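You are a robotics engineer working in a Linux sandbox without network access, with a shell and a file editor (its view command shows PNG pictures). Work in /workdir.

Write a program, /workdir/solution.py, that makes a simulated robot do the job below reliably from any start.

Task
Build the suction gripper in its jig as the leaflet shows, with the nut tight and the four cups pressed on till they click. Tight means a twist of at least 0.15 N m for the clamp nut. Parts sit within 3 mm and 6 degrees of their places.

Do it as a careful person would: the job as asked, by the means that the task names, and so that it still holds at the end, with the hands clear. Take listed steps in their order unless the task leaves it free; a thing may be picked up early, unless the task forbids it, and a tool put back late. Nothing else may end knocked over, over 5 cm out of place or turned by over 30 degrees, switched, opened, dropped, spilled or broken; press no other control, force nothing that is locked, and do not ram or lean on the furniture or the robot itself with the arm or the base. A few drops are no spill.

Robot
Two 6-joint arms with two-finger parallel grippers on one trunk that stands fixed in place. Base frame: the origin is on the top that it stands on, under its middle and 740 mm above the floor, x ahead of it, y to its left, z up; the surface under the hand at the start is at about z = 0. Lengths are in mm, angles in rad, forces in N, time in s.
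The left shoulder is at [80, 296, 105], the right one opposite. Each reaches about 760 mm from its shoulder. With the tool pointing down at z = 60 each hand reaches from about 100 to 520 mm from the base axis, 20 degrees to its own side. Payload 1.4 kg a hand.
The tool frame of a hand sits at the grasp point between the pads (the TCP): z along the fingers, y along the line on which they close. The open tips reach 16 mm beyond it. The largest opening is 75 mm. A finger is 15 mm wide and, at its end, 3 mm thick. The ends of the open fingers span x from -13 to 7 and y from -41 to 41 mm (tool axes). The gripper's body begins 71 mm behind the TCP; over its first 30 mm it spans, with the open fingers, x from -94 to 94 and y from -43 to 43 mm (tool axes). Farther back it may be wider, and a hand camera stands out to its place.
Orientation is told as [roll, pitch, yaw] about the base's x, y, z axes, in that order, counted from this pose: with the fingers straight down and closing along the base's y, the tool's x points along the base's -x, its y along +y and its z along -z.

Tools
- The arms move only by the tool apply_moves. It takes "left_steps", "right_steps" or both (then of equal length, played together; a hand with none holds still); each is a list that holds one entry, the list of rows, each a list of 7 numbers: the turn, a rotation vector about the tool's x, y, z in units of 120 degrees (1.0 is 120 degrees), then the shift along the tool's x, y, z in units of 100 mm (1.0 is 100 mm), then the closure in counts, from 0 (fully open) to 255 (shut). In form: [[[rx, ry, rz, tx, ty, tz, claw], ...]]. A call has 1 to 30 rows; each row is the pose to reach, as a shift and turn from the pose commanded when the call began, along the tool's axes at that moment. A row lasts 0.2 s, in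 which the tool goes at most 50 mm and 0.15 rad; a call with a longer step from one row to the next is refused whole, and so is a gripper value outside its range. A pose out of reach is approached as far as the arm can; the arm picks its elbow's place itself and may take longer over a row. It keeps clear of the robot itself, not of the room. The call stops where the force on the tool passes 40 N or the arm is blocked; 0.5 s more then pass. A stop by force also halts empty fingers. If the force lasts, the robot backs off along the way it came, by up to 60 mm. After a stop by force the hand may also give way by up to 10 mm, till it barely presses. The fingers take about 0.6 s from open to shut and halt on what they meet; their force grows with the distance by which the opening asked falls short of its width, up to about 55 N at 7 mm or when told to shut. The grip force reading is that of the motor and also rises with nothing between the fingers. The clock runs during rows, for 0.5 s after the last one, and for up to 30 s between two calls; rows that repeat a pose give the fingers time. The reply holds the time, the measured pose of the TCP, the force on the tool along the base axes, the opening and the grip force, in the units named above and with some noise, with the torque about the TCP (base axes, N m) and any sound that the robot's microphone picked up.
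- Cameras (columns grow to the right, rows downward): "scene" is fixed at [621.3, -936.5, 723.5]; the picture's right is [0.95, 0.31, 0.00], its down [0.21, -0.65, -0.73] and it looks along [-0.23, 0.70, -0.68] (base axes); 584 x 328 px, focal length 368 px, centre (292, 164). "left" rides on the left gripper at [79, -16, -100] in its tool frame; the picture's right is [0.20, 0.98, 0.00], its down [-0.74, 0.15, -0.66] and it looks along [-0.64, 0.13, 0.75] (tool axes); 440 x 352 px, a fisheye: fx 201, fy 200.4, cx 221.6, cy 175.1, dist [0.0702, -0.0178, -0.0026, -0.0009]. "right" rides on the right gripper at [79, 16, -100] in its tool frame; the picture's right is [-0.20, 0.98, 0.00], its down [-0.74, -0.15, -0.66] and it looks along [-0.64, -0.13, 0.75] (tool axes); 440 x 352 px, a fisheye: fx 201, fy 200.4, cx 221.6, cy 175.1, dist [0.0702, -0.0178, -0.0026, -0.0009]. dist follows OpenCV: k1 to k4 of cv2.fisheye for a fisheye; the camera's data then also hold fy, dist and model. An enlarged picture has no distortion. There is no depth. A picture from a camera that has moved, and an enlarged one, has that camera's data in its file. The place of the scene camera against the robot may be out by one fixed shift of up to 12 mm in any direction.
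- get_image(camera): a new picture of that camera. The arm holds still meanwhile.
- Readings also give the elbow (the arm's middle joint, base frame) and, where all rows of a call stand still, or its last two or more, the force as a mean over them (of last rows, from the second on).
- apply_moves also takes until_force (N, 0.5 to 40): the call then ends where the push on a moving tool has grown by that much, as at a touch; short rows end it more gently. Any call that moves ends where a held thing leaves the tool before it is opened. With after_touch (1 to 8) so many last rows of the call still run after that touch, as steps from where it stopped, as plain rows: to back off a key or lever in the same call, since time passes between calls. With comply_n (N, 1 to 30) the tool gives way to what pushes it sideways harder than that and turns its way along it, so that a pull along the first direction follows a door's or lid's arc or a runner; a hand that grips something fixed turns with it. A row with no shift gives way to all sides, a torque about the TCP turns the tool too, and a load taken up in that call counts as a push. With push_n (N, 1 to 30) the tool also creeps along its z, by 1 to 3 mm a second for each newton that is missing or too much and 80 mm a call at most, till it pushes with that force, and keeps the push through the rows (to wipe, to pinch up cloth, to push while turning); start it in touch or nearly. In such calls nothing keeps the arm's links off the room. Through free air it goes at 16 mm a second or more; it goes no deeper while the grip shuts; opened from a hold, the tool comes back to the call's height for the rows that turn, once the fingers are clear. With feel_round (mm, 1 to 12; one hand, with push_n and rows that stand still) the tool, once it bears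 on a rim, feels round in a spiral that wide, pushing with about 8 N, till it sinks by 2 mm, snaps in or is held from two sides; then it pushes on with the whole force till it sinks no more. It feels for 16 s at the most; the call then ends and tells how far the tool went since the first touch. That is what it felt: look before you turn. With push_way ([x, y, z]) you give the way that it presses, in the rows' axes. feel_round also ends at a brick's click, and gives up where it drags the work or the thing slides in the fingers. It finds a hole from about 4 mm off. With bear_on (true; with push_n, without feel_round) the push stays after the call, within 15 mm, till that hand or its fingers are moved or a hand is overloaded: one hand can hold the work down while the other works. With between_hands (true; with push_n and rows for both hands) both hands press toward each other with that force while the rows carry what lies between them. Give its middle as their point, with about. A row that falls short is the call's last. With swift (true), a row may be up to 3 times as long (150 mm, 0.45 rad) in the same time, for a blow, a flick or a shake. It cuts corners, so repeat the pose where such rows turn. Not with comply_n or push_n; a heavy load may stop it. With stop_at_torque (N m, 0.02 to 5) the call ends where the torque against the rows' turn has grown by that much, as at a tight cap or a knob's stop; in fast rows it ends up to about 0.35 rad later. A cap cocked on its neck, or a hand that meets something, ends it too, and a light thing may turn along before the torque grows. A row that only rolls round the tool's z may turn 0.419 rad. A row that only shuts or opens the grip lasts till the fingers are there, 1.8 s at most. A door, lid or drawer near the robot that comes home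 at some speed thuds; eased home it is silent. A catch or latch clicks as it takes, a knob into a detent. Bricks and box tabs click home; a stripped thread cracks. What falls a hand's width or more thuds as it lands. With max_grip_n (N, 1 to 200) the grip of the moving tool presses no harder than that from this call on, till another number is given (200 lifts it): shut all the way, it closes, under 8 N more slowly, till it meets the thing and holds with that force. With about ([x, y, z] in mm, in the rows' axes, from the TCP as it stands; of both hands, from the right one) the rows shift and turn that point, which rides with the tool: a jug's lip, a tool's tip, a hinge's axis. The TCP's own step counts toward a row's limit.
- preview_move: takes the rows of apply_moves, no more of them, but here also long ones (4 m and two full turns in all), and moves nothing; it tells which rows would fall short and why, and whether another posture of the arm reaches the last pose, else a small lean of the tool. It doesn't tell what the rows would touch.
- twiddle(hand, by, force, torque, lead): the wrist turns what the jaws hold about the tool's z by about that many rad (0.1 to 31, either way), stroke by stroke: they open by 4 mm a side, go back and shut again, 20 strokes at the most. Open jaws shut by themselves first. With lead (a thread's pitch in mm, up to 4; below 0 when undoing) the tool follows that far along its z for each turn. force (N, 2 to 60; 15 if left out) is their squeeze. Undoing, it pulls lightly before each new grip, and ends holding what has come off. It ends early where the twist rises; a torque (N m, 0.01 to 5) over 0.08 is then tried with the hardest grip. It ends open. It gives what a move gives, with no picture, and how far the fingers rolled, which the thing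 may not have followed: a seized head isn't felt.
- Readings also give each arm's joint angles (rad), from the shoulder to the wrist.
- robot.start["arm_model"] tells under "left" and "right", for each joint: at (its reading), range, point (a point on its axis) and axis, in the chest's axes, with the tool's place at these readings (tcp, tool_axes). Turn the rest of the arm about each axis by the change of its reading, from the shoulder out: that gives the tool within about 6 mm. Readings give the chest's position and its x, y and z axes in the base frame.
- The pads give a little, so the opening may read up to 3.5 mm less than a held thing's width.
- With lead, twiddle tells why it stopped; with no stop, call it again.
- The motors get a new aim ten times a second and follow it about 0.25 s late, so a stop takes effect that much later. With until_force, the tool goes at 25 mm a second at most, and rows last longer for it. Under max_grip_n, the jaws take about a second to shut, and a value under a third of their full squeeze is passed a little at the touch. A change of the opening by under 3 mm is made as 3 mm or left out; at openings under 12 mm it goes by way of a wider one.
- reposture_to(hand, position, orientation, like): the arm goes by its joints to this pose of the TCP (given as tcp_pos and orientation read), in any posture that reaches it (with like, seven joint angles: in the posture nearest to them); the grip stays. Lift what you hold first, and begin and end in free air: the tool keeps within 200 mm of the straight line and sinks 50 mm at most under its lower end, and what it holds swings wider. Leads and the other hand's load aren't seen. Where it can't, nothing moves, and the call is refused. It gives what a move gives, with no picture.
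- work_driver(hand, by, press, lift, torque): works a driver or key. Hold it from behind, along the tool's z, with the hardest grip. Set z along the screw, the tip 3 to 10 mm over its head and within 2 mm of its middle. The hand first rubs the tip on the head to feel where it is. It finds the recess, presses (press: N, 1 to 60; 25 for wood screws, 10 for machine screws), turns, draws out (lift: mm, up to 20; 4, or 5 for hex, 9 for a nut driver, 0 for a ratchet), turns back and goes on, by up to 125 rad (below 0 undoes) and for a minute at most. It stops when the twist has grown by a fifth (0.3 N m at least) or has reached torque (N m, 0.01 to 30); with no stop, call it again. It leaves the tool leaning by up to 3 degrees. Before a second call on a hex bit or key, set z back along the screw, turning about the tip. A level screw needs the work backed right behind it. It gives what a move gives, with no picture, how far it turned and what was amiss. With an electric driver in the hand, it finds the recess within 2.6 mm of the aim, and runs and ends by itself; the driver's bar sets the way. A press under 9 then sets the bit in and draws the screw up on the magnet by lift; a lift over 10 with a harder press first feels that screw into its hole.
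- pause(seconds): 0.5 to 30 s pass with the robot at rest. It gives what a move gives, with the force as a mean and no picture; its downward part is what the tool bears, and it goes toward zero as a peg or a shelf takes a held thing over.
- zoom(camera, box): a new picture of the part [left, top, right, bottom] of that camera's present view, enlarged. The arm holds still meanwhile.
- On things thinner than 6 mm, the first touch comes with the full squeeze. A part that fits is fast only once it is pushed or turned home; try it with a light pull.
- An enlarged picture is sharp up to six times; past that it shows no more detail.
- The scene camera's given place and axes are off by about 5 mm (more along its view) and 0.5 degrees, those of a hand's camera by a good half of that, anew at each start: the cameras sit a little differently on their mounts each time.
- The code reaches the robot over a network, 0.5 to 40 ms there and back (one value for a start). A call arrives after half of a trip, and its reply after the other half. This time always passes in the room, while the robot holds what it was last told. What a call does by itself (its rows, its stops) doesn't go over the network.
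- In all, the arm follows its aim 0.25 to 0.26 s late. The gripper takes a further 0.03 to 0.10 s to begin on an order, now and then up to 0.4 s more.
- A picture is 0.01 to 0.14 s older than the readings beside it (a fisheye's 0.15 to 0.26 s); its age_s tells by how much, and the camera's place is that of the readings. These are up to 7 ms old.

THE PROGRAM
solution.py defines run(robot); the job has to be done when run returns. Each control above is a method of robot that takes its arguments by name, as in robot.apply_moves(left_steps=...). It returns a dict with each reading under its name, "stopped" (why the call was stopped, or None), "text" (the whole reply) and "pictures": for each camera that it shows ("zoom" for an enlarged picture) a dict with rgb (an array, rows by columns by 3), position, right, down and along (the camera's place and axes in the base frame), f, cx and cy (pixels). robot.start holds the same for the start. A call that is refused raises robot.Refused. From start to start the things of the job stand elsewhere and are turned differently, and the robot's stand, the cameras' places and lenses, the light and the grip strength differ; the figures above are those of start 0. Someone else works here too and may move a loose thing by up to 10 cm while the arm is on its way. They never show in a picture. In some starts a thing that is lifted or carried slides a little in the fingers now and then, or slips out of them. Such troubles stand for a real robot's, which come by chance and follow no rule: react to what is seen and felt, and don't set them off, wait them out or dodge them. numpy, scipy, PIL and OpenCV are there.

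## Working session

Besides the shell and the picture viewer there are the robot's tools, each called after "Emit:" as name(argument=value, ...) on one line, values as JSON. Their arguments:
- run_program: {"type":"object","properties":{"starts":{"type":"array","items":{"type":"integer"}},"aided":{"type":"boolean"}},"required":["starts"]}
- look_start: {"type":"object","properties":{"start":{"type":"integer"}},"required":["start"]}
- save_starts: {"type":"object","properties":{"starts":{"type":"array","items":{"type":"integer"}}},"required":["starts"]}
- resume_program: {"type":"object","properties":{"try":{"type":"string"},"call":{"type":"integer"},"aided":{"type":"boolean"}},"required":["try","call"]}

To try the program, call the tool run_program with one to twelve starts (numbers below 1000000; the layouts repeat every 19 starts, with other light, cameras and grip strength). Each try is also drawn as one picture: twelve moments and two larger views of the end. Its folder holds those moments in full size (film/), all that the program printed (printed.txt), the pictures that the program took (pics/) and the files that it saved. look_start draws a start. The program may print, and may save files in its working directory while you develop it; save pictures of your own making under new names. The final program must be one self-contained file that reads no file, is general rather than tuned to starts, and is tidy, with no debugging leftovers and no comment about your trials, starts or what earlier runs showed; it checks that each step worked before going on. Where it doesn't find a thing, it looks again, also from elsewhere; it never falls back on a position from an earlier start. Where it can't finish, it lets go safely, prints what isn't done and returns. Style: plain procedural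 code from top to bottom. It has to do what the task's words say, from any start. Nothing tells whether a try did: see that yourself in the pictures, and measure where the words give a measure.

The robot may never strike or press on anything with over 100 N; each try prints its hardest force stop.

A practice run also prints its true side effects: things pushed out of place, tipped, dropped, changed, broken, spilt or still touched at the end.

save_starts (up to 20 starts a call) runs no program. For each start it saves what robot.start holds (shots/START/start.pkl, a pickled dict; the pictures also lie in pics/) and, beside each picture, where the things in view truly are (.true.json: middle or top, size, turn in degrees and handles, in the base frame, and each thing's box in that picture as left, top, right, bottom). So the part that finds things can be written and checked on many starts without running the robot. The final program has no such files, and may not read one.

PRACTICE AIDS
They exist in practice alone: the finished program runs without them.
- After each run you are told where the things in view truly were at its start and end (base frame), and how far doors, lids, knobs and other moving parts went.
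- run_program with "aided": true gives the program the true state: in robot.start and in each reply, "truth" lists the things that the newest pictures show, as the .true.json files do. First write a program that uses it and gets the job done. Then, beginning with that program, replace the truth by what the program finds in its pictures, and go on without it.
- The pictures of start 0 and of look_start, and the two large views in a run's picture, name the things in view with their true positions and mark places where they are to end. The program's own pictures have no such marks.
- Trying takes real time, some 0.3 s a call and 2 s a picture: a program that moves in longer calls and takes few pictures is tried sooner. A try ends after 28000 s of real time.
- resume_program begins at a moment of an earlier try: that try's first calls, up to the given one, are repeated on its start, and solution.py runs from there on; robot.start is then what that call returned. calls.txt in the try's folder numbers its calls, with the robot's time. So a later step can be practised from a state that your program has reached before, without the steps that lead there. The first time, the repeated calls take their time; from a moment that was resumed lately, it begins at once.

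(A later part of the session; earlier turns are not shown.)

```bash
cd /workdir && cat src/30_vision.py src/35_find.py
```

```text
# ------------------------------------------------------------------ vision

def prepared(picture, pose=None):
    """Adds the camera's pose and the picture as lightness and two white-balanced colour planes."""
    told = shift(picture["position"])
    told[:3, :3] = Rotation.from_matrix(np.c_[picture["right"], picture["down"], picture["along"]]).as_matrix()
    rgb = picture["rgb"].astype(np.float32)
    sample = rgb[::4, ::4].reshape(-1, 3)
    sample = sample[(np.ptp(sample, axis=1) < 0.3 * sample.max(1)) & (sample.min(1) > 25) & (sample.max(1) < 250)]
    if len(sample) > 200:
        rgb /= np.median(sample / sample.mean(1, keepdims=True), axis=0).astype(np.float32)
    return dict(picture, told=told, pose=told if pose is None else pose, balanced=rgb, planes=planes_of(rgb),
                size=rgb.shape[1::-1], tints={})


def planes_of(rgb):
    return rgb @ np.array([[0.3, 1, 0.5], [0.55, -1, 0.5], [0.15, 0, -1]], np.float32)


def project(picture, points):
    """Pixels of points given in the camera's own axes."""
    x, y, z = np.moveaxis(np.asarray(points, float), -1, 0)
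    if picture.get("model") == "fisheye":
        r = np.hypot(x, y) + 1e-9
        t = np.minimum(np.arctan2(r, z), 1.4)
        scale = t * np.polyval([*picture["dist"][::-1], 1], t * t) / r
    else:
        scale = 1 / np.maximum(z, 1e-3)
    return np.stack([picture["f"] * scale * x + picture["cx"] - 0.5,
                     picture.get("fy", picture["f"]) * scale * y + picture["cy"] - 0.5], -1)


def pixels(picture, points):
    return project(picture, moved(inv(picture["pose"]), points))


def inside(picture, uv, border=2.0):
    return np.all((uv >= border) & (uv <= np.array(picture["size"]) - 1 - border), axis=-1)


def sampled(image, uv):
    flat = np.ascontiguousarray(uv, np.float32).reshape(-1, uv.shape[-2], 2)
    values = cv2.remap(image, flat, None, cv2.INTER_LINEAR, borderMode=cv2.BORDER_REPLICATE)
    return values.reshape(uv.shape[:-1] + image.shape[2:])


def cast(eye, rays, bodies):
    """Distance to, and shaded colour of, what each ray meets among (shape, pose) bodies."""
    depth, colour = np.full(len(rays), 1e9), np.tile(np.array(TABLE, float), (len(rays), 1))
    for shape, T in bodies:
        origin, local = moved(inv(T), eye), rays @ T[:3, :3]
        for part in shape:
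            towards = part["middle"] - origin
            near = np.flatnonzero((local @ towards) ** 2 > towards @ towards - part["radius"] ** 2)
            if not len(near):
                continue
            slope = local[near] @ part["normals"].T
            t = (part["offsets"] - part["normals"] @ origin) / np.where(np.abs(slope) < 1e-9, 1e-9, slope)
            entries = np.where(slope < -1e-9, t, -1e9)
            enter, leave = entries.max(1), np.where(slope >= -1e-9, t, 1e9).min(1)
            hit = (enter < leave) & (enter > 0) & (enter < depth[near])
            up = part["normals"][entries.argmax(1)[hit]] @ T[2, :3]
            depth[near[hit]] = enter[hit]
            colour[near[hit]] = part["colour"] * (0.62 + 0.38 * np.maximum(up, -0.5))[:, None]
    return depth, colour


def outline(picture, shape, T, others, most=500, faint=False):
    """Visible edge points of a shape: own coordinates, normals in the picture, and the change of colour across.

    With faint, it includes the stretches of the silhouette that have much the colour of what lies behind.
    """
    eye = picture["pose"][:3, 3]
    edges = np.vstack([part["edges"] for part in shape])
    sight = moved(inv(T), eye) - edges[:, :3]
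    front = np.c_[np.sum(sight * edges[:, 6:9], 1), np.sum(sight * edges[:, 9:12], 1)] > 0
    crease = front.all(1) & (np.sum(edges[:, 6:9] * edges[:, 9:12], 1) < 0.6)
    edges = edges[(front[:, 0] != front[:, 1]) | crease]
    edges = edges[inside(picture, pixels(picture, moved(T, edges[:, :3])), 4)]
    edges = edges[np.linspace(0, len(edges) - 1, min(len(edges), 2 * most)).astype(int)]
    points, along = moved(T, edges[:, :3]), edges[:, 3:6] @ T[:3, :3].T
    reach = norm(points - eye)
    across = unit(np.cross(along, points - eye))
    uv = pixels(picture, points)
    tangent = unit(pixels(picture, points + 0.1 * along) - uv)
    normal = np.c_[-tangent[:, 1], tangent[:, 0]]
    px_per_mm = np.sum((pixels(picture, points + 0.1 * across) - uv) * normal, 1) / 0.1
    aside = across / np.where(np.abs(px_per_mm) < 1e-3, 1e-3, px_per_mm)[:, None]
    rays = unit(points - eye + np.array([-2.5, -0.3, 0.3, 2.5])[:, None, None] * aside)
    depth, colour = cast(eye, rays.reshape(-1, 3), [(shape, T), *others])
    depth, colour = depth.reshape(4, -1), planes_of(colour.reshape(4, -1, 3))
    change = colour[2] - colour[1]
    clean = np.maximum(norm(colour[0] - colour[1]), norm(colour[3] - colour[2])) < 0.45 * np.maximum(norm(change), 12)
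    marked = (norm(change) > 12) | (faint & (np.ptp(depth[1:3], axis=0) > 4))
    keep = clean & marked & (depth[1:3].max(0) > reach - 0.3 - norm(aside))
    return edges[keep, :3] - edges[keep, 12:] * [0, 0, 1], normal[keep], change[keep]


def responses(picture, uv, normal, change, reach):
    """How strongly the picture shows the expected change at each half pixel along the normals.

    With no change given, any counts, lightness most: that is exact on shiny things, whose rims lose their colour.
    """
    steps = np.arange(-reach - 2, reach + 2.1, 0.5)
    line = uv[:, None] + steps[:, None] * normal[:, None]
    tangent = np.c_[-normal[:, 1], normal[:, 0]][:, None]
    profile = sum(sampled(picture["planes"], line + k * tangent) for k in (-1.2, 0, 1.2)) / 3
    slope = ndimage.gaussian_filter1d(profile, 1.8, axis=1, order=1) * 2
    if change is None:
        response = norm(slope * [1, 0.35, 0.35])
    else:
        coloured = norm(change[:, 1:]) > 25
        response = np.einsum("nsc,nc->ns", slope, unit(change * np.where(coloured[:, None], [0.05, 1, 1], [1, 0, 0])))
        response[~coloured] -= 0.5 * norm(slope[~coloured][..., 1:])
    response[~inside(picture, line, 1)] = 0
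    return steps[4:-4], response[:, 4:-4]


def matches(picture, uv, normal, change, reach):
    """Offset along each normal to the likeliest edge, and its strength."""
    steps, response = responses(picture, uv, normal, change, reach)
    peak = (response[:, 1:-1] > response[:, :-2]) & (response[:, 1:-1] >= response[:, 2:])
    merit = np.where(peak, np.minimum(response[:, 1:-1], 25) * np.exp(-(steps[1:-1] / reach) ** 2), 0)
    best, rows = merit.argmax(1) + 1, np.arange(len(uv))
    a, b, c = response[rows, best - 1], response[rows, best], response[rows, best + 1]
    return steps[best] + 0.25 * np.clip((a - c) / np.minimum(a - 2 * b + c, -1e-6), -1, 1), np.where(merit.max(1) > 0, b, 0)


def fit_pose(pictures, shape, T0, spread, others=(), reaches=(8, 4, 2.5), frame=None, start=np.zeros(6), most=500, finish=()):
    """Moves a shape until its edges lie on those in the pictures.

    spread says how far it may be from T0, in mm and rad along the axes of frame (its own, if none is given).
    Returns the pose, the share of its edges that were found, their number, and the pose's covariance.
    """
    frame = T0 if frame is None else frame
    x, rest = np.array(start, float), inv(frame) @ T0
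    prior, nudges = np.diag(1 / np.square(spread)), np.diag([0.01] * 3 + [1e-4] * 3)
    share, count, stiffness = 0.0, 0, prior
    for stage, reach in enumerate([*reaches, *finish]):
        T, found = frame @ motion(x) @ rest, []
        for picture in pictures:
            points, normal, change = outline(picture, shape, T, others, most, stage >= len(reaches))
            if len(points):
                uv = pixels(picture, moved(T, points))
                offset, strength = matches(picture, uv, normal, change if stage < len(reaches) else None, reach)
                found.append((picture, points, normal, np.sum(uv * normal, 1) + offset, strength))
        if not found:
            return T, 0.0, 0, inv(prior)
        strength = np.concatenate([f[4] for f in found])
        trust = np.clip((strength - 1) / 3, 0, 1)

        def misses(v):
            P = frame @ motion(v) @ rest
            return np.concatenate([np.sum(pixels(f[0], moved(P, f[1])) * f[2], 1) - f[3] for f in found])

        for scale in np.geomspace(0.6 * reach, max(0.15 * reach, 0.5), 4):
            miss = misses(x)
            J = np.array([(misses(x + nudge) - miss) / nudge.sum() for nudge in nudges])
            weight = trust / (1 + (miss / scale) ** 2) ** 2 / (2 * scale) ** 2
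            stiffness = (J * weight) @ J.T + prior
            x = x - np.linalg.solve(stiffness, (J * weight) @ miss + prior @ x)
        good = (np.abs(misses(x)) < 0.48 * reach) & (strength > 1.8)
        share, count = good.mean(), int(good.sum())
    return frame @ motion(x) @ rest, share, count, inv(stiffness)


def fit_coil(picture, T0, spread, others, frame):
    """Moves a spring until its wire lies on the bright ridges of a picture; returns its pose and how well it fits."""
    eye, middle = picture["pose"][:3, 3], moved(T0, [0, 0, 12])
    blur = max(0.5 * scale_at(picture, middle), 0.5)
    light = np.log(picture["planes"][..., 0] + 4)
    ridges = np.tanh((cv2.GaussianBlur(light, (0, 0), blur) - cv2.GaussianBlur(light, (0, 0), 3 * blur)) / 0.08)
    mask, gleam = open_view(picture, others), 0.7 * unit(unit(eye - middle) + [0, 0, 1])
    sizes = np.r_[spread, 2]
    x = S["dice"].uniform(-1.6, 1.6, (3000, 7)) * sizes
    for narrow in (0.8, 0.5, 0.3, 0.15):
        own = COIL @ (inv(frame) @ T0 @ turn(2, x[:, 6]))[:, :3, :3].transpose(0, 2, 1) + (inv(frame) @ T0)[:3, 3]
        own = own @ Rotation.from_rotvec(x[:, 3:6]).as_matrix().transpose(0, 2, 1) + x[:, None, :3]
        wire = moved(frame, own) + gleam
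        uv, gaps = pixels(picture, wire), pixels(picture, wire - 2.75 * T0[:3, 2])
        seen = sampled(mask, uv) * sampled(mask, gaps)
        merit = ((sampled(ridges, uv) - sampled(ridges, gaps)) * seen).sum(1) / np.maximum(seen.sum(1), 60)
        order = np.argsort(0.004 * np.square(x / sizes)[:, :6].sum(1) - merit)
        best, share = x[order[0]], 1.8 * merit[order[0]]
        x = np.repeat(x[order[:25]], 24, 0)
        x[1:] += narrow * S["dice"].normal(size=x[1:].shape) * np.minimum(sizes, [1, 1, 1, 0.06, 0.06, 0.06, 0.5])
    return frame @ motion(best[:6]) @ inv(frame) @ T0 @ turn(2, best[6]), share


def narrowing(picture, kind, T, reach):
    """How far to seek a thing's edges (pixels) in each round of a fit, beginning with reach (mm)."""
    scale = scale_at(picture, moved(T, KINDS[kind]["middle"]))
    last = max(2.5, KINDS[kind].get("rough", 0.55) * scale)
    first = max(1.2 * last, reach * scale)
    return np.geomspace(first, last, 3 + int(np.log2(first / last)))


def fit_kind(picture, kind, T0, spread, others, reach, frame):
    """Fits a thing whose edges lie within reach (mm) of where they are at T0; returns its pose and how well it fits."""
    if kind == "spring":
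        return fit_coil(picture, T0, spread, others, frame)
    return fit_pose([picture], KINDS[kind]["shape"], T0, spread, others, narrowing(picture, kind, T0, reach), frame)[:2]


# ----------------------------------------------------------- finding things

HUES = {"red": (-14, 11, 0.5), "orange": (13, 33, 0.5), "brass": (35, 58, 0.42), "green": (61, 170, 0.3), "blue": (195, 230, 0.5)}
ENOUGH = {"light": 0.25, "dark": 0.35, "busy": 0.25}  # how much a thing has to stand out; 0.5 for a colour


def tint_of(rgb, tint):
    """How much each pixel has of a colour, of lightness or of darkness."""
    hue, saturation, value = cv2.split(cv2.cvtColor(rgb.astype(np.float32), cv2.COLOR_RGB2HSV))
    if tint in HUES:
        low, high, least = HUES[tint]
        off = np.abs(wrap(hue - (low + high) / 2, 360)) - (high - low) / 2
        return np.clip(0.5 - off / 4, 0, 1) * np.clip((saturation - least) * 8 + 0.5, 0, 1) * (value > 12)
    return np.log(value + 4) * (-1 if tint == "dark" else 1)


def tint_map(picture, tint, px_per_mm):
    """A picture's map of one tint; "busy" is fine detail, such as print or a spring's wire."""
    blur = 2 ** np.clip(np.round(np.log2(0.6 * px_per_mm) * 2) / 2, -0.5, 2) if tint == "busy" else 0.7
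    if (tint, blur) not in picture["tints"]:
        if tint == "busy":
            light = np.log(picture["planes"][..., 0] + 4)
            detail = np.abs(cv2.GaussianBlur(light, (0, 0), blur) - cv2.GaussianBlur(light, (0, 0), 2.5 * blur))
            values = np.clip(cv2.GaussianBlur(detail, (0, 0), 1.5 * blur) / 0.05, 0, 1)
        else:
            values = tint_of(cv2.GaussianBlur(picture["balanced"], (0, 0), blur), tint)
        picture["tints"][tint, blur] = values.astype(np.float32)
    return picture["tints"][tint, blur]


def open_view(picture, bodies):
    """1 where none of the bodies covers the picture."""
    mask = np.ones(picture["size"][::-1], np.uint8)
    for shape, T in bodies:
        for part in shape:
            corners = moved(inv(picture["pose"]) @ T, part["corners"])
            ahead, behind = corners[corners[:, 2] > 10], corners[corners[:, 2] <= 10]
            a, b = np.repeat(ahead, len(behind), 0), np.tile(behind, (len(ahead), 1))
            corners = np.vstack([ahead, a + (b - a) * (10 - a[:, 2:]) / (b[:, 2:] - a[:, 2:])])
            if len(corners):
                cv2.fillConvexPoly(mask, cv2.convexHull(np.clip(project(picture, corners), -3e4, 3e4).astype(np.int32)), 0)
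    return cv2.copyMakeBorder(mask[1:-1, 1:-1], 1, 1, 1, 1, cv2.BORDER_CONSTANT).astype(np.float32)


def rays_through(picture, uv):
    local = np.concatenate([(uv + 0.5 - [picture["cx"], picture["cy"]]) / picture["f"], np.ones_like(uv[..., :1])], -1)
    return unit(local @ picture["pose"][:3, :3].T)


def at_height(picture, uv, z):
    eye, ray = picture["pose"][:3, 3], rays_through(picture, uv)
    return eye + ray * (z - eye[2]) / ray[..., 2:]


def scale_at(picture, point):
    return picture["f"] / max(moved(inv(picture["pose"]), point)[2], 20)


def blobs(picture, mask, kind, centre, reach, height):
    """Spots at a height over the table where a blob of the kind's tint and size shows, the clearest first."""
    size, tint = KINDS[kind]["size"], KINDS[kind]["tint"]
    step = np.clip(size / 5, 2.5, 6)
    line = np.arange(-reach - 2 * size, reach + 2 * size, step)
    grid = np.stack([*np.meshgrid(centre[0] + line, centre[1] + line), np.full((len(line),) * 2, height)], -1)
    uv = pixels(picture, grid)
    seen = sampled(mask, uv)
    values = sampled(tint_map(picture, tint, scale_at(picture, [*centre[:2], 0])), uv) * seen
    (inner, cover), (outer, wide) = [[cv2.GaussianBlur(m, (0, 0), k * size / step) for m in (values, seen)] for k in (0.45, 1.4)]
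    merit = np.where((cover > 0.3) & (norm(grid[..., :2] - centre[:2]) < reach), inner / (cover + 1e-6) - outer / (wide + 1e-6), 0)
    peaks = (merit == ndimage.maximum_filter(merit, int(1.5 * size / step) | 1)) & (merit > 0.03)
    return grid[peaks][np.argsort(-merit[peaks])]


def slide(picture, mask, kind, T, reach):
    """Slides a thing's silhouette over its map; returns how well it stands out at best, and the pose there."""
    shape, tint = KINDS[kind]["shape"], KINDS[kind]["tint"]
    middle = moved(T, KINDS[kind]["middle"])
    scale = scale_at(picture, middle)
    corners = pixels(picture, moved(T, np.vstack([part["corners"] for part in shape])))
    low, high = corners.min(0), corners.max(0)
    cell = (high - low).max() / 36
    rim, spare = 4, int(np.clip(reach * scale / cell, 2, 40))
    uv = np.stack(np.meshgrid(*[np.arange(a - (rim + spare) * cell, b + (rim + spare) * cell, cell) for a, b in zip(low, high)]), -1)
    rays = rays_through(picture, uv[spare:-spare, spare:-spare])
    depth, colour = cast(picture["pose"][:3, 3], rays.reshape(-1, 3), [(shape, T)])
    body = (depth < 1e8).reshape(rays.shape[:2]).astype(np.uint8)
    around = cv2.dilate(body, np.ones((2 * rim - 1,) * 2, np.uint8)) - body
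    if tint != "busy":
        shown = tint_of(colour.reshape(rays.shape), tint)
        body = body * (shown > shown[0, 0] + 0.3)
    seen = sampled(mask, uv)
    values = sampled(tint_map(picture, tint, scale), uv) * seen
    (inner, cover), (outer, wide) = [[cv2.matchTemplate(m, np.float32(w / max(w.sum(), 1)), cv2.TM_CCORR) for m in (values, seen)]
                                     for w in (body, around)]
    merit = np.where((cover > 0.45) & (wide > 0.3), (inner / (cover + 1e-6) - outer / (wide + 1e-6)) * np.minimum(cover + 0.3, 1), -1)
    row, column = np.unravel_index(merit.argmax(), merit.shape)
    there = at_height(picture, pixels(picture, middle) + (np.array([column, row]) - spare) * cell, middle[2])
    return merit.max(), shift(there - middle) @ T


def find(picture, kind, centre, reach, hiding, rests=(np.eye(4),), most=1, sureness=2.0):
    """The things of a kind within reach of a spot, as (merit, pose), the surest first.

    hiding are the bodies that may cover them; sureness is how well the table's height is known (mm).
    """
    about, mask, found = KINDS[kind], open_view(picture, hiding), []
    height = np.mean([moved(rest, about["middle"])[2] for rest in rests])
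    for spot in blobs(picture, mask, kind, np.asarray(centre, float), reach, height)[:3 * most + 3]:
        trials = []
        for rest in rests:
            folds = about["folds"] if lean_of(rest) < 0.1 else 1
            for yaw in np.arange(0, 2 * np.pi / folds - 0.01, np.pi / 12) if folds else [0]:
                T = turn(2, yaw) @ rest
                T = shift(*(spot - moved(T, about["middle"]))[:2]) @ T
                trials.append(slide(picture, mask, kind, T, 0.8 * about["size"] + 2))
        trials.sort(key=lambda trial: -trial[0])
        fits = []
        for standing, T in trials[:2]:
            if standing > ENOUGH.get(about["tint"], 0.5) and standing > 0.85 * trials[0][0]:
                T, share = settle_on_table(picture, kind, T, hiding, 0.08 * about["size"] + 2, sureness)
                fits.append((share, standing, T))
        if fits:
            share, standing, T = max(fits, key=lambda fit: fit[0])
            if all(norm(T[:2, 3] - other[:2, 3]) > about["size"] for _, _, other in found):
                found.append((share, standing, T))
    return sorted(found, key=lambda f: -f[0])


def settle_on_table(picture, kind, T, hiding, reach, sureness, thorough=False):
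    """Fits a thing that rests on a level surface and lies within reach (mm) of T."""
    spread = [2 * reach, 2 * reach, sureness, sureness / 800, sureness / 800, 0.3 if KINDS[kind]["folds"] or lean_of(T) > 0.1 else 1e-4]
    starts = [T, T @ turn(2, np.pi)] if kind == "ejector" else [T]  # its dark body alone doesn't tell which way round it is
    best = T, 0.0
    for x, y in ((0, 0), (1, 0), (-1, 0), (0, 1), (0, -1)):
        for P in shift(x * reach, y * reach) @ np.array(starts):
            best = max(best, fit_kind(picture, kind, P, spread, hiding, reach, shift(moved(P, KINDS[kind]["middle"]))), key=lambda fit: fit[1])
        if best[1] > 0.75 or not thorough:
            break
    return best
```

```bash
cd /workdir && cat src/40_arm.py
```

```text
# ---------------------------------------------------- where the hands truly are
# The readings are off by a turn in each joint, the sag of the shoulder, and the seats of the arm and the gripper.

SAG = 1.8e-5  # rad for each mm of reach
DOUBT = np.r_[[0.06] * 6, 0.5, 20, 20, 6, 0.008, 0.008, 0.02, [8] * 3, [0.01] * 3]
SHOULDER = np.array([0, 1, 0, 0, 0, 0])


def note(reply):
    """Takes in the readings and sounds of a reply."""
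    for hand, side in zip(HANDS, (-1, 1)):
        read = np.eye(4)
        read[:3, :3] = Rotation.from_euler("xyz", reply[hand + "_orientation"]).as_matrix()
        read = shift(reply[hand + "_tcp_pos"]) @ read @ DOWN
        q = (np.delete(reply[hand + "_joint angles"], 2) - [0, 0, 0, 0, np.pi / 2, 0]) * [side, 1, 1, 1, side, side]
        rough, weight = forward(hand, q), np.array([20] * 3 + [3000] * 3)
        miss = np.r_[read[:3, 3] - rough[:3, 3], vector(read @ inv(rough))[3:]] * weight
        J = jacobian(hand, q) * weight[:, None]
        S[hand].update(q=q + np.linalg.solve(J.T @ J + 1e6 * np.eye(6), J.T @ miss), gap=reply[hand + "_finger_gap"],
                       force=np.array(reply[hand + "_wrist_force"]), torque=np.array(reply[hand + "_ft_torque"]))
    S["heard"] += " ".join(line for line in reply["text"].splitlines() if not re.match(r"(left|right)(_| joints)|chest |t:", line))
    S["t"] = reply["t"]  # dev
    return reply


def reach_of(q):
    """How far out the wrist is; the shoulder's load grows with it."""
    return LINKS[1][2] * np.sin(q[..., 1:2]) + LINKS[2][2] * np.sin(q[..., 1:2] + q[..., 2:3] - 0.24)


def true_frames(hand, q=None):
    arm = S[hand]
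    q = (arm["q"] if q is None else q) + arm["offsets"]
    frames = [arm["stand"] @ F for F in link_frames(hand, q + arm["sag"] * reach_of(q))]
    return frames[:5] + [frames[5] @ arm["mount"]]


def tool_at(hand, q=None):
    """The true pose of the tool, now or at other angles."""
    return true_frames(hand, q)[5]


def angles_for(hand, T):
    arm = S[hand]
    q = inverse(hand, inv(arm["stand"]) @ T @ inv(arm["mount"]))
    return q - arm["sag"] * reach_of(q) - arm["offsets"]


def adopt(hand, errors):
    arm = S[hand]
    arm.update(errors=errors, offsets=errors[:6], sag=SAG * (1 + errors[6]) * SHOULDER,
               stand=shift(arm["base"]) @ motion(errors[7:13]) @ shift(-arm["base"]),
               mount=arm["told lens"] @ motion(errors[13:]) @ inv(arm["lens"]))


def learn_errors(hand):
    """Fits an arm's errors to its sightings of the jig, and to the heights at which it saw parts stand."""
    arm = S[hand]
    q, seen, weights = (np.array([s[key] for s in arm["sightings"]]) for key in ("q", "seen", "weight"))
    levels = np.reshape(arm["levels"], (-1, 9))

    def misses(errors):
        adopt(hand, errors)
        off = inv(S["jig"]["pose"]) @ tool_at(hand, q) @ arm["lens"] @ seen
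        off = np.c_[off[:, :3, 3], Rotation.from_matrix(off[:, :3, :3]).as_rotvec()]
        up = (tool_at(hand, levels[:, :6]) @ arm["lens"])[:, 2]
        heights = np.sum(up[:, :3] * levels[:, 6:], 1) + up[:, 3]
        return np.r_[np.einsum("nij,ni->nj", weights, off).ravel(), heights / 0.8, errors / DOUBT]

    adopt(hand, least_squares(misses, arm["errors"], x_scale=DOUBT, loss="soft_l1", f_scale=2, max_nfev=25).x)
    S["rms"] = misses(arm["errors"])[:-19].std()  # dev


# ------------------------------------------------------------ keeping clear

def arm_hulls(hand, q=None):
    F = true_frames(hand, q)
    foot = S[hand]["stand"] @ shift(*S[hand]["base"][:2])
    return [drum(48, 0, 150, foot), hull(-40, 40, -105, 105, 0, 4, frame=foot), drum(42, -264, 45, F[1]),
            hull(-40, 105, -42, 42, -285, -165, frame=F[2]), drum(38, -245, 40, F[2]), drum(50, -74, 45, F[3]),
            drum(40, -200, -100, F[5] @ shift(-44)), hull(-94, 10, -70, 70, -101, -42, frame=F[5]),
            hull(-45, 7, -55, 55, -42, 16, frame=F[5]), hull(0, 95, -30, 30, -135, -85, frame=F[5])]


def gripper_balls(hand, gap):
    """The gripper as balls (x, y, z, radius) in the tool's axes; those of the fingers are mere points."""
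    cuts, balls = np.array(FINGER_CUTS[::-1]), []
    for z in (16, 13.5, 8, 1, -6, -13, -22, -32, -42):
        back, front, recess, thick = (np.interp(z, cuts[:, 0], cuts[:, k]) for k in range(1, 5))
        balls += [(x, side * (gap / 2 + y), z, 0) for x in np.linspace(back, front, 2 + int((front - back) / 14))
                  for y in (recess, thick) for side in (1, -1)]
    for x in np.linspace(-83, -1, 5):
        balls += [(x, y, -55, 14) for y in np.linspace(-1, 1, 5) * (gap / 2 + 19)]
        balls += [(x, y, -82, 20) for y in (-27, 0, 27)]
    camera = S[hand]["lens"][:3, 3]
    balls += [(*(camera + (camera - [-10, 0, -135]) * -k / 5), 13) for k in range(1, 5)]
    return np.array(balls + [(*(camera + [4, 0, -5]), 18), (-44, 0, -125, 40), (-44, 0, -175, 46), (-44, 0, -235, 52)])


def load_balls(kind, grip):
    """A held part as balls in the tool's axes."""
    balls = []
    for T, half, rounding in KINDS[kind]["hulls"]:
        radius = min(half)
        lines = [np.linspace(radius - h, h - radius, 1 + int(np.ceil(2 * (h - radius) / max(radius, 8)))) for h in half]
        balls += [(*centre, radius) for centre in moved(grip @ T, np.stack(np.meshgrid(*lines), -1).reshape(-1, 3))]
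    return np.array(balls)


def thing_hulls(but=()):
    things = [thing for thing in S["things"] if thing["state"] != "held" and not any(thing is b for b in but)]
    return [(thing["pose"] @ T, half, rounding) for thing in things for T, half, rounding in KINDS[thing["kind"]]["hulls"]]


def other_of(hand):
    return HANDS[1 - HANDS.index(hand)]


def obstacles(hand, but=(), other_parked=False):
    """The hulls of all that a hand has to keep clear of; the other arm may be taken as parked out of the way."""
    other = arm_hulls(other_of(hand))
    links = [drum(90, 60, 460, other[0][0] @ shift(0, 0, -75))] if other_parked else [(T, half + 15, r + 15) for T, half, r in other[2:]]
    return thing_hulls(but) + other[:2] + links + arm_hulls(hand)[:2]


def distances(points, one_hull):
    T, half, rounding = one_hull
    d = np.abs((points - T[:3, 3]) @ T[:3, :3]) - half + [rounding, rounding, 0]
    flat = np.hypot(np.maximum(d[..., 0], 0), np.maximum(d[..., 1], 0)) + np.minimum(np.maximum(d[..., 0], d[..., 1]), 0) - rounding
    return np.hypot(np.maximum(flat, 0), np.maximum(d[..., 2], 0)) + np.minimum(np.maximum(flat, d[..., 2]), 0)


def clearance(tools, balls, hulls, most=30.0):
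    """For each tool pose, how far its balls stay from the hulls (up to most), and from the table."""
    points = balls[:, :3] @ tools[:, :3, :3].transpose(0, 2, 1) + tools[:, None, :3, 3]
    middle = np.array([-10, 0, -70])
    middles, extent = tools[:, :3, :3] @ middle + tools[:, :3, 3], (norm(balls[:, :3] - middle) + balls[:, 3]).max()
    lowest, room = (points[..., 2] - balls[:, 3]).min(1), np.full(len(tools), most)
    for one in hulls:
        top = one[0][2, 3] + np.abs(one[0][2, :3]) @ one[1]
        near = np.flatnonzero((distances(middles, one) < extent + room) & (lowest < top + room))
        room[near] = np.minimum(room[near], (distances(points[near], one) - balls[:, 3]).min(1, initial=most))
    return room, lowest


def balls_now(hand, gap=None):
    arm = S[hand]
    balls = gripper_balls(hand, max(arm["gap"], gap or 0))
    return np.vstack([balls, load_balls(arm["load"]["kind"], arm["grip"])]) if arm["load"] else balls


def spaced(hand, corners, mm, rad):
    """Joint angles along straight legs between corners, with steps of the tool no longer than given."""
    path = [corners[0]]
    for a, b in zip(corners, corners[1:]):
        T = forward(hand, np.linspace(a, b, 5))
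        cosine = (np.einsum("nij,nij->n", T[1:, :3, :3], T[:-1, :3, :3]) - 1) / 2
        steps = 4 * max(norm(np.diff(T[:, :3, 3], axis=0)).max() / mm, np.arccos(np.clip(cosine, -1, 1)).max() / rad)
        path += list(np.linspace(a, b, 1 + max(1, int(np.ceil(steps))))[1:])


def way_to(hand, goal, gap=None):
    """Corners of a way through the joints' angles that rises over the small things and keeps clear of the rest."""
    start, balls, hulls = S[hand]["q"], balls_now(hand, gap), obstacles(hand)

    def spare(corners):
        path = spaced(hand, corners, 12, 0.08)
        tools = tool_at(hand, path)
        room, lowest = clearance(tools, balls, hulls)
        gone = np.r_[0, np.cumsum(norm(np.diff(tools[:, :3, 3], axis=0)))]
        aside = [norm(tools[:, :2, 3] - tools[end, :2, 3]) for end in (0, -1)]
        wanted = np.minimum.reduce([room[0] - 2 + 0.1 * gone, room[-1] - 2 + 0.1 * (gone[-1] - gone), np.full(len(path), 22)])
        height = np.minimum.reduce([lowest[0] - 4 + 0.5 * aside[0], lowest[-1] - 4 + 0.5 * aside[1], np.full(len(path), 92)])
        return min((room - wanted).min(), (lowest - height).min())

    def lifted(q, lift, fold):
        return np.clip(q + np.array([0, -lift - fold, fold, 0, 0, 0]), Q_LOW, Q_HIGH)

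    ways = [[start, goal]]
    for lift, fold in itertools.product((0.08, 0.16, 0.3, 0.5), (0, 0.3, 0.7)):
        a, b = lifted(start, lift, fold), lifted(goal, lift, fold)
        ways += [[start, a, goal], [start, b, goal], [start, a, b, goal]]
    ways.sort(key=lambda way: np.abs(np.diff(way, axis=0) * [1, 1.5, 1.2, 0.6, 0.5, 0.5]).max(1).sum() + 0.05 * len(way))
    for _ in range(150):
        lift, fold = S["dice"].uniform(0.05, 0.5, 2), S["dice"].uniform(-0.2, 0.8, 2)
        middle = np.clip((start + goal) / 2 + S["dice"].normal([0, -0.6, 0.2, 0, 0, 0], [0.4, 0.3, 0.4, 0.3, 0.3, 0.6]), Q_LOW, Q_HIGH)
        ways.append([start, lifted(start, lift[0], fold[0]), middle, lifted(goal, lift[1], fold[1]), goal])
    return next((way for way in ways if spare(np.array(way)) >= 0), None)


# ------------------------------------------------------------------- moving

STIFFNESS = np.array([80, 80, 80, 10, 10, 10]) * 1000  # N mm for each rad
FRICTION = np.array([[9, 0, 14, 20, 17, 14], [9, 0, 20, 23, 17, 14]]) / 1000


def lag(q, way):
    """How far friction holds each joint behind its order, going forward (1) or back (-1)."""
    load = np.maximum(reach_of(q), 180) * SHOULDER / 1e6
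    return way * np.where(way > 0, FRICTION[0] + 65 * load, FRICTION[1] + 90 * load)


def claw_for(gap):
    return int(np.clip(round(255 * (1 - gap / 75)), 0, 255))


def reset_aim(hand):
    """Orders the arm to where it is, so that its commanded pose is known again."""
    arm = S[hand]
    T = forward(hand, arm["q"])
    angles = Rotation.from_matrix((T @ DOWN)[:3, :3]).as_euler("xyz")
    arm["aim"] = arm["q"]
    note(S["robot"].reposture_to(hand=hand, position=T[:3, 3].tolist(), orientation=angles.tolist()))


def send(hand, orders, gap=None, **options):
    """Plays joint orders as rows; gap is the opening asked. Returns False where a call was cut short."""
    arm = S[hand]
    if gap is not None:
        arm["claw"] = claw_for(gap)
    orders = spaced(hand, [arm["aim"], *np.clip(orders, Q_LOW - 0.03, Q_HIGH + 0.03)], 46, 0.14)[1:]
    for rows in np.array_split(orders, -(-len(orders) // 30)):
        steps = [vector(step) for step in inv(forward(hand, arm["aim"])) @ forward(hand, rows)]
        steps = [[*(v[3:] / np.radians(120)), *(v[:3] / 100), arm["claw"]] for v in steps]
        before = len(S["heard"])
        reply = note(S["robot"].apply_moves(**{hand + "_steps": [steps]}, **options))
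        arm["aim"] = rows[-1]
        data("send", hand, rows, arm["q"], arm["force"], arm["gap"])  # dev
        if re.sub(r"stops so far: \d+(, the hardest at \d+ N)?", "", S["heard"][before:]).strip(): log("HEARD", S["heard"][before:])  # dev
        if "commanded pose is now the measured one" in S["heard"][before:]:
            arm["aim"] = arm["q"]
            return False
        if reply["stopped"] or re.search("short|out of reach", S["heard"][before:]) or np.abs(arm["q"] - arm["aim"]).max() > 0.07:
            log("RESYNC", reply["stopped"], (arm["q"] - arm["aim"]) * 1000)  # dev
            reset_aim(hand)
            return False
    return True


def follow(hand, path, gap=None, lead=0.0, **options):
    """Moves along a path of joint angles, leading each joint by its friction, and comes to rest at the end."""
    led = path[1:] + lag(path[1:], np.tanh(np.diff(path, axis=0) * max(len(path) - 1, 1) / 0.004))
    return send(hand, np.array([*led, led[-1], path[-1]]) + lead, gap, **options)


def travel(hand, goal, gap=None):
    """Goes to joint angles by a clear way. Returns whether it got there."""
    way = way_to(hand, goal, gap)
    if way is None: log("no way", hand, S[hand]["q"], goal)  # dev
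    return way is not None and follow(hand, spaced(hand, way, 38, 0.115), gap)


def glide(hand, T, gap=None, step=15.0):
    """Goes to a tool pose in a straight line, as nearly as the joints allow."""
    now = tool_at(hand)
    way = vector(inv(now) @ T)
    count = int(np.ceil(max(norm(way[:3]) / step, norm(way[3:]) / 0.08, 1)))
    path = angles_for(hand, np.array([between(now, T, k / count) for k in range(1, count + 1)]))
    path = np.clip(path[~np.isnan(path).any(1)], Q_LOW - 0.02, Q_HIGH + 0.02)
    return len(path) > 0 and follow(hand, np.vstack([S[hand]["q"], path]), gap)


def lowered(hand, q, depth):
    """The angles at which the shoulder alone has lowered the tool by depth."""
    return q - depth * SHOULDER / jacobian(hand, q)[2, 1]


def sink(hand, depth):
    """Lowers the tool by the shoulder alone, so that no other joint slips."""
    q = S[hand]["q"]
    path = np.linspace(q, lowered(hand, q, depth), 2 + int(abs(depth) / 3))[1:]
    led = path + lag(path, SHOULDER * np.sign(depth))
    return send(hand, [*led, led[-1], path[-1]])


def bearing(hand, point, force, twist=0.0):
    """How far the orders have to lead the joints for a point of the tool to press with a force and twist (N mm)."""
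    J = jacobian(hand, S[hand]["q"])
    torque = np.cross(tool_at(hand)[:3, :3] @ point, force) + [0, 0, twist]
    return np.r_[force, torque] @ J / STIFFNESS


def wiggle(hand, point, push, side, twist=0.0):
    """Presses a point of the tool down while a side force goes round, which shakes a part down a chamfer."""
    q, angles = S[hand]["q"], np.arange(16) * np.pi / 4
    down = q + lag(q, SHOULDER) + bearing(hand, point, [0, 0, -push])
    rows = [down + bearing(hand, point, [side * np.cos(a), side * np.sin(a), 0], twist * np.sin(1.5 * a)) for a in angles]
    return send(hand, [down, *rows, down, down])


def miss_of(hand, T, points):
    """How far points of the tool will be from their places at T, once it has sunk to that height."""
    drop = tool_at(hand)[2, 3] - T[2, 3]
    then = tool_at(hand, lowered(hand, S[hand]["q"], drop))
    return max(norm(moved(then, points) - moved(T, points)).max(), 25 * norm(vector(inv(then) @ T)[3:]))


def settle(hand, T, height, tolerance, points, rounds=5):
    """Brings the tool to where it has only to sink by height to be at T. Returns how far it will miss.

    It makes the same short descent again and again and corrects its aim each time.
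    All joints turn in that descent, so none sticks, and it ends nearly alike each time.
    """
    arm, goal = S[hand], angles_for(hand, T)
    if np.isnan(goal).any():
        return np.inf
    goal, run = lowered(hand, goal, -height), np.array([0.016, 0.03, 0.016, 0, 0, 0.025])
    J = jacobian(hand, goal)[:2]
    run[3:5] = np.clip(np.linalg.lstsq(J[:, 3:5], -J @ run, rcond=None)[0], -0.05, 0.05)
    trace = []  # dev
    for attempt in range(rounds):
        end = goal + arm["bias"]
        back, ramp = end - run + lag(end, -np.sign(run)), np.linspace(end - run, end, 6) + lag(end, np.sign(run))
        send(hand, [(arm["q"] + 2 * back) / 3, back, *ramp, ramp[-1], end])
        arm["bias"] = np.clip(arm["bias"] + (goal - arm["q"]) * max(0.8 - 0.2 * attempt, 0.45), -0.02, 0.02)
        trace.append(round(float(miss_of(hand, T, points)), 1))  # dev
        if miss_of(hand, T, points) < tolerance * (1 + 0.15 * attempt):
            break
    log("   settle", trace, arm["bias"] * 1000)  # dev
    return miss_of(hand, T, points)


def above(hand, T, height):
    """A tool pose this much over T; where the joints forbid that, it is tipped outward or drawn back a little."""
    outward = turn(2, np.arctan2(*(T[:2, 3] - S[hand]["base"][:2])[::-1]))
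    for tip, back in ((0, 0), (0.1, 0), (0, 10), (0.2, 0), (0, 25), (0.3, 0), (0, 45), (0.45, 0)):
        P = shift(T[:3, 3] + [0, 0, height] - back * outward[:3, 0])
        P[:3, :3] = (outward @ turn(1, -tip) @ inv(outward) @ T)[:3, :3]
        if in_range(angles_for(hand, P)):
            break
    return P
```

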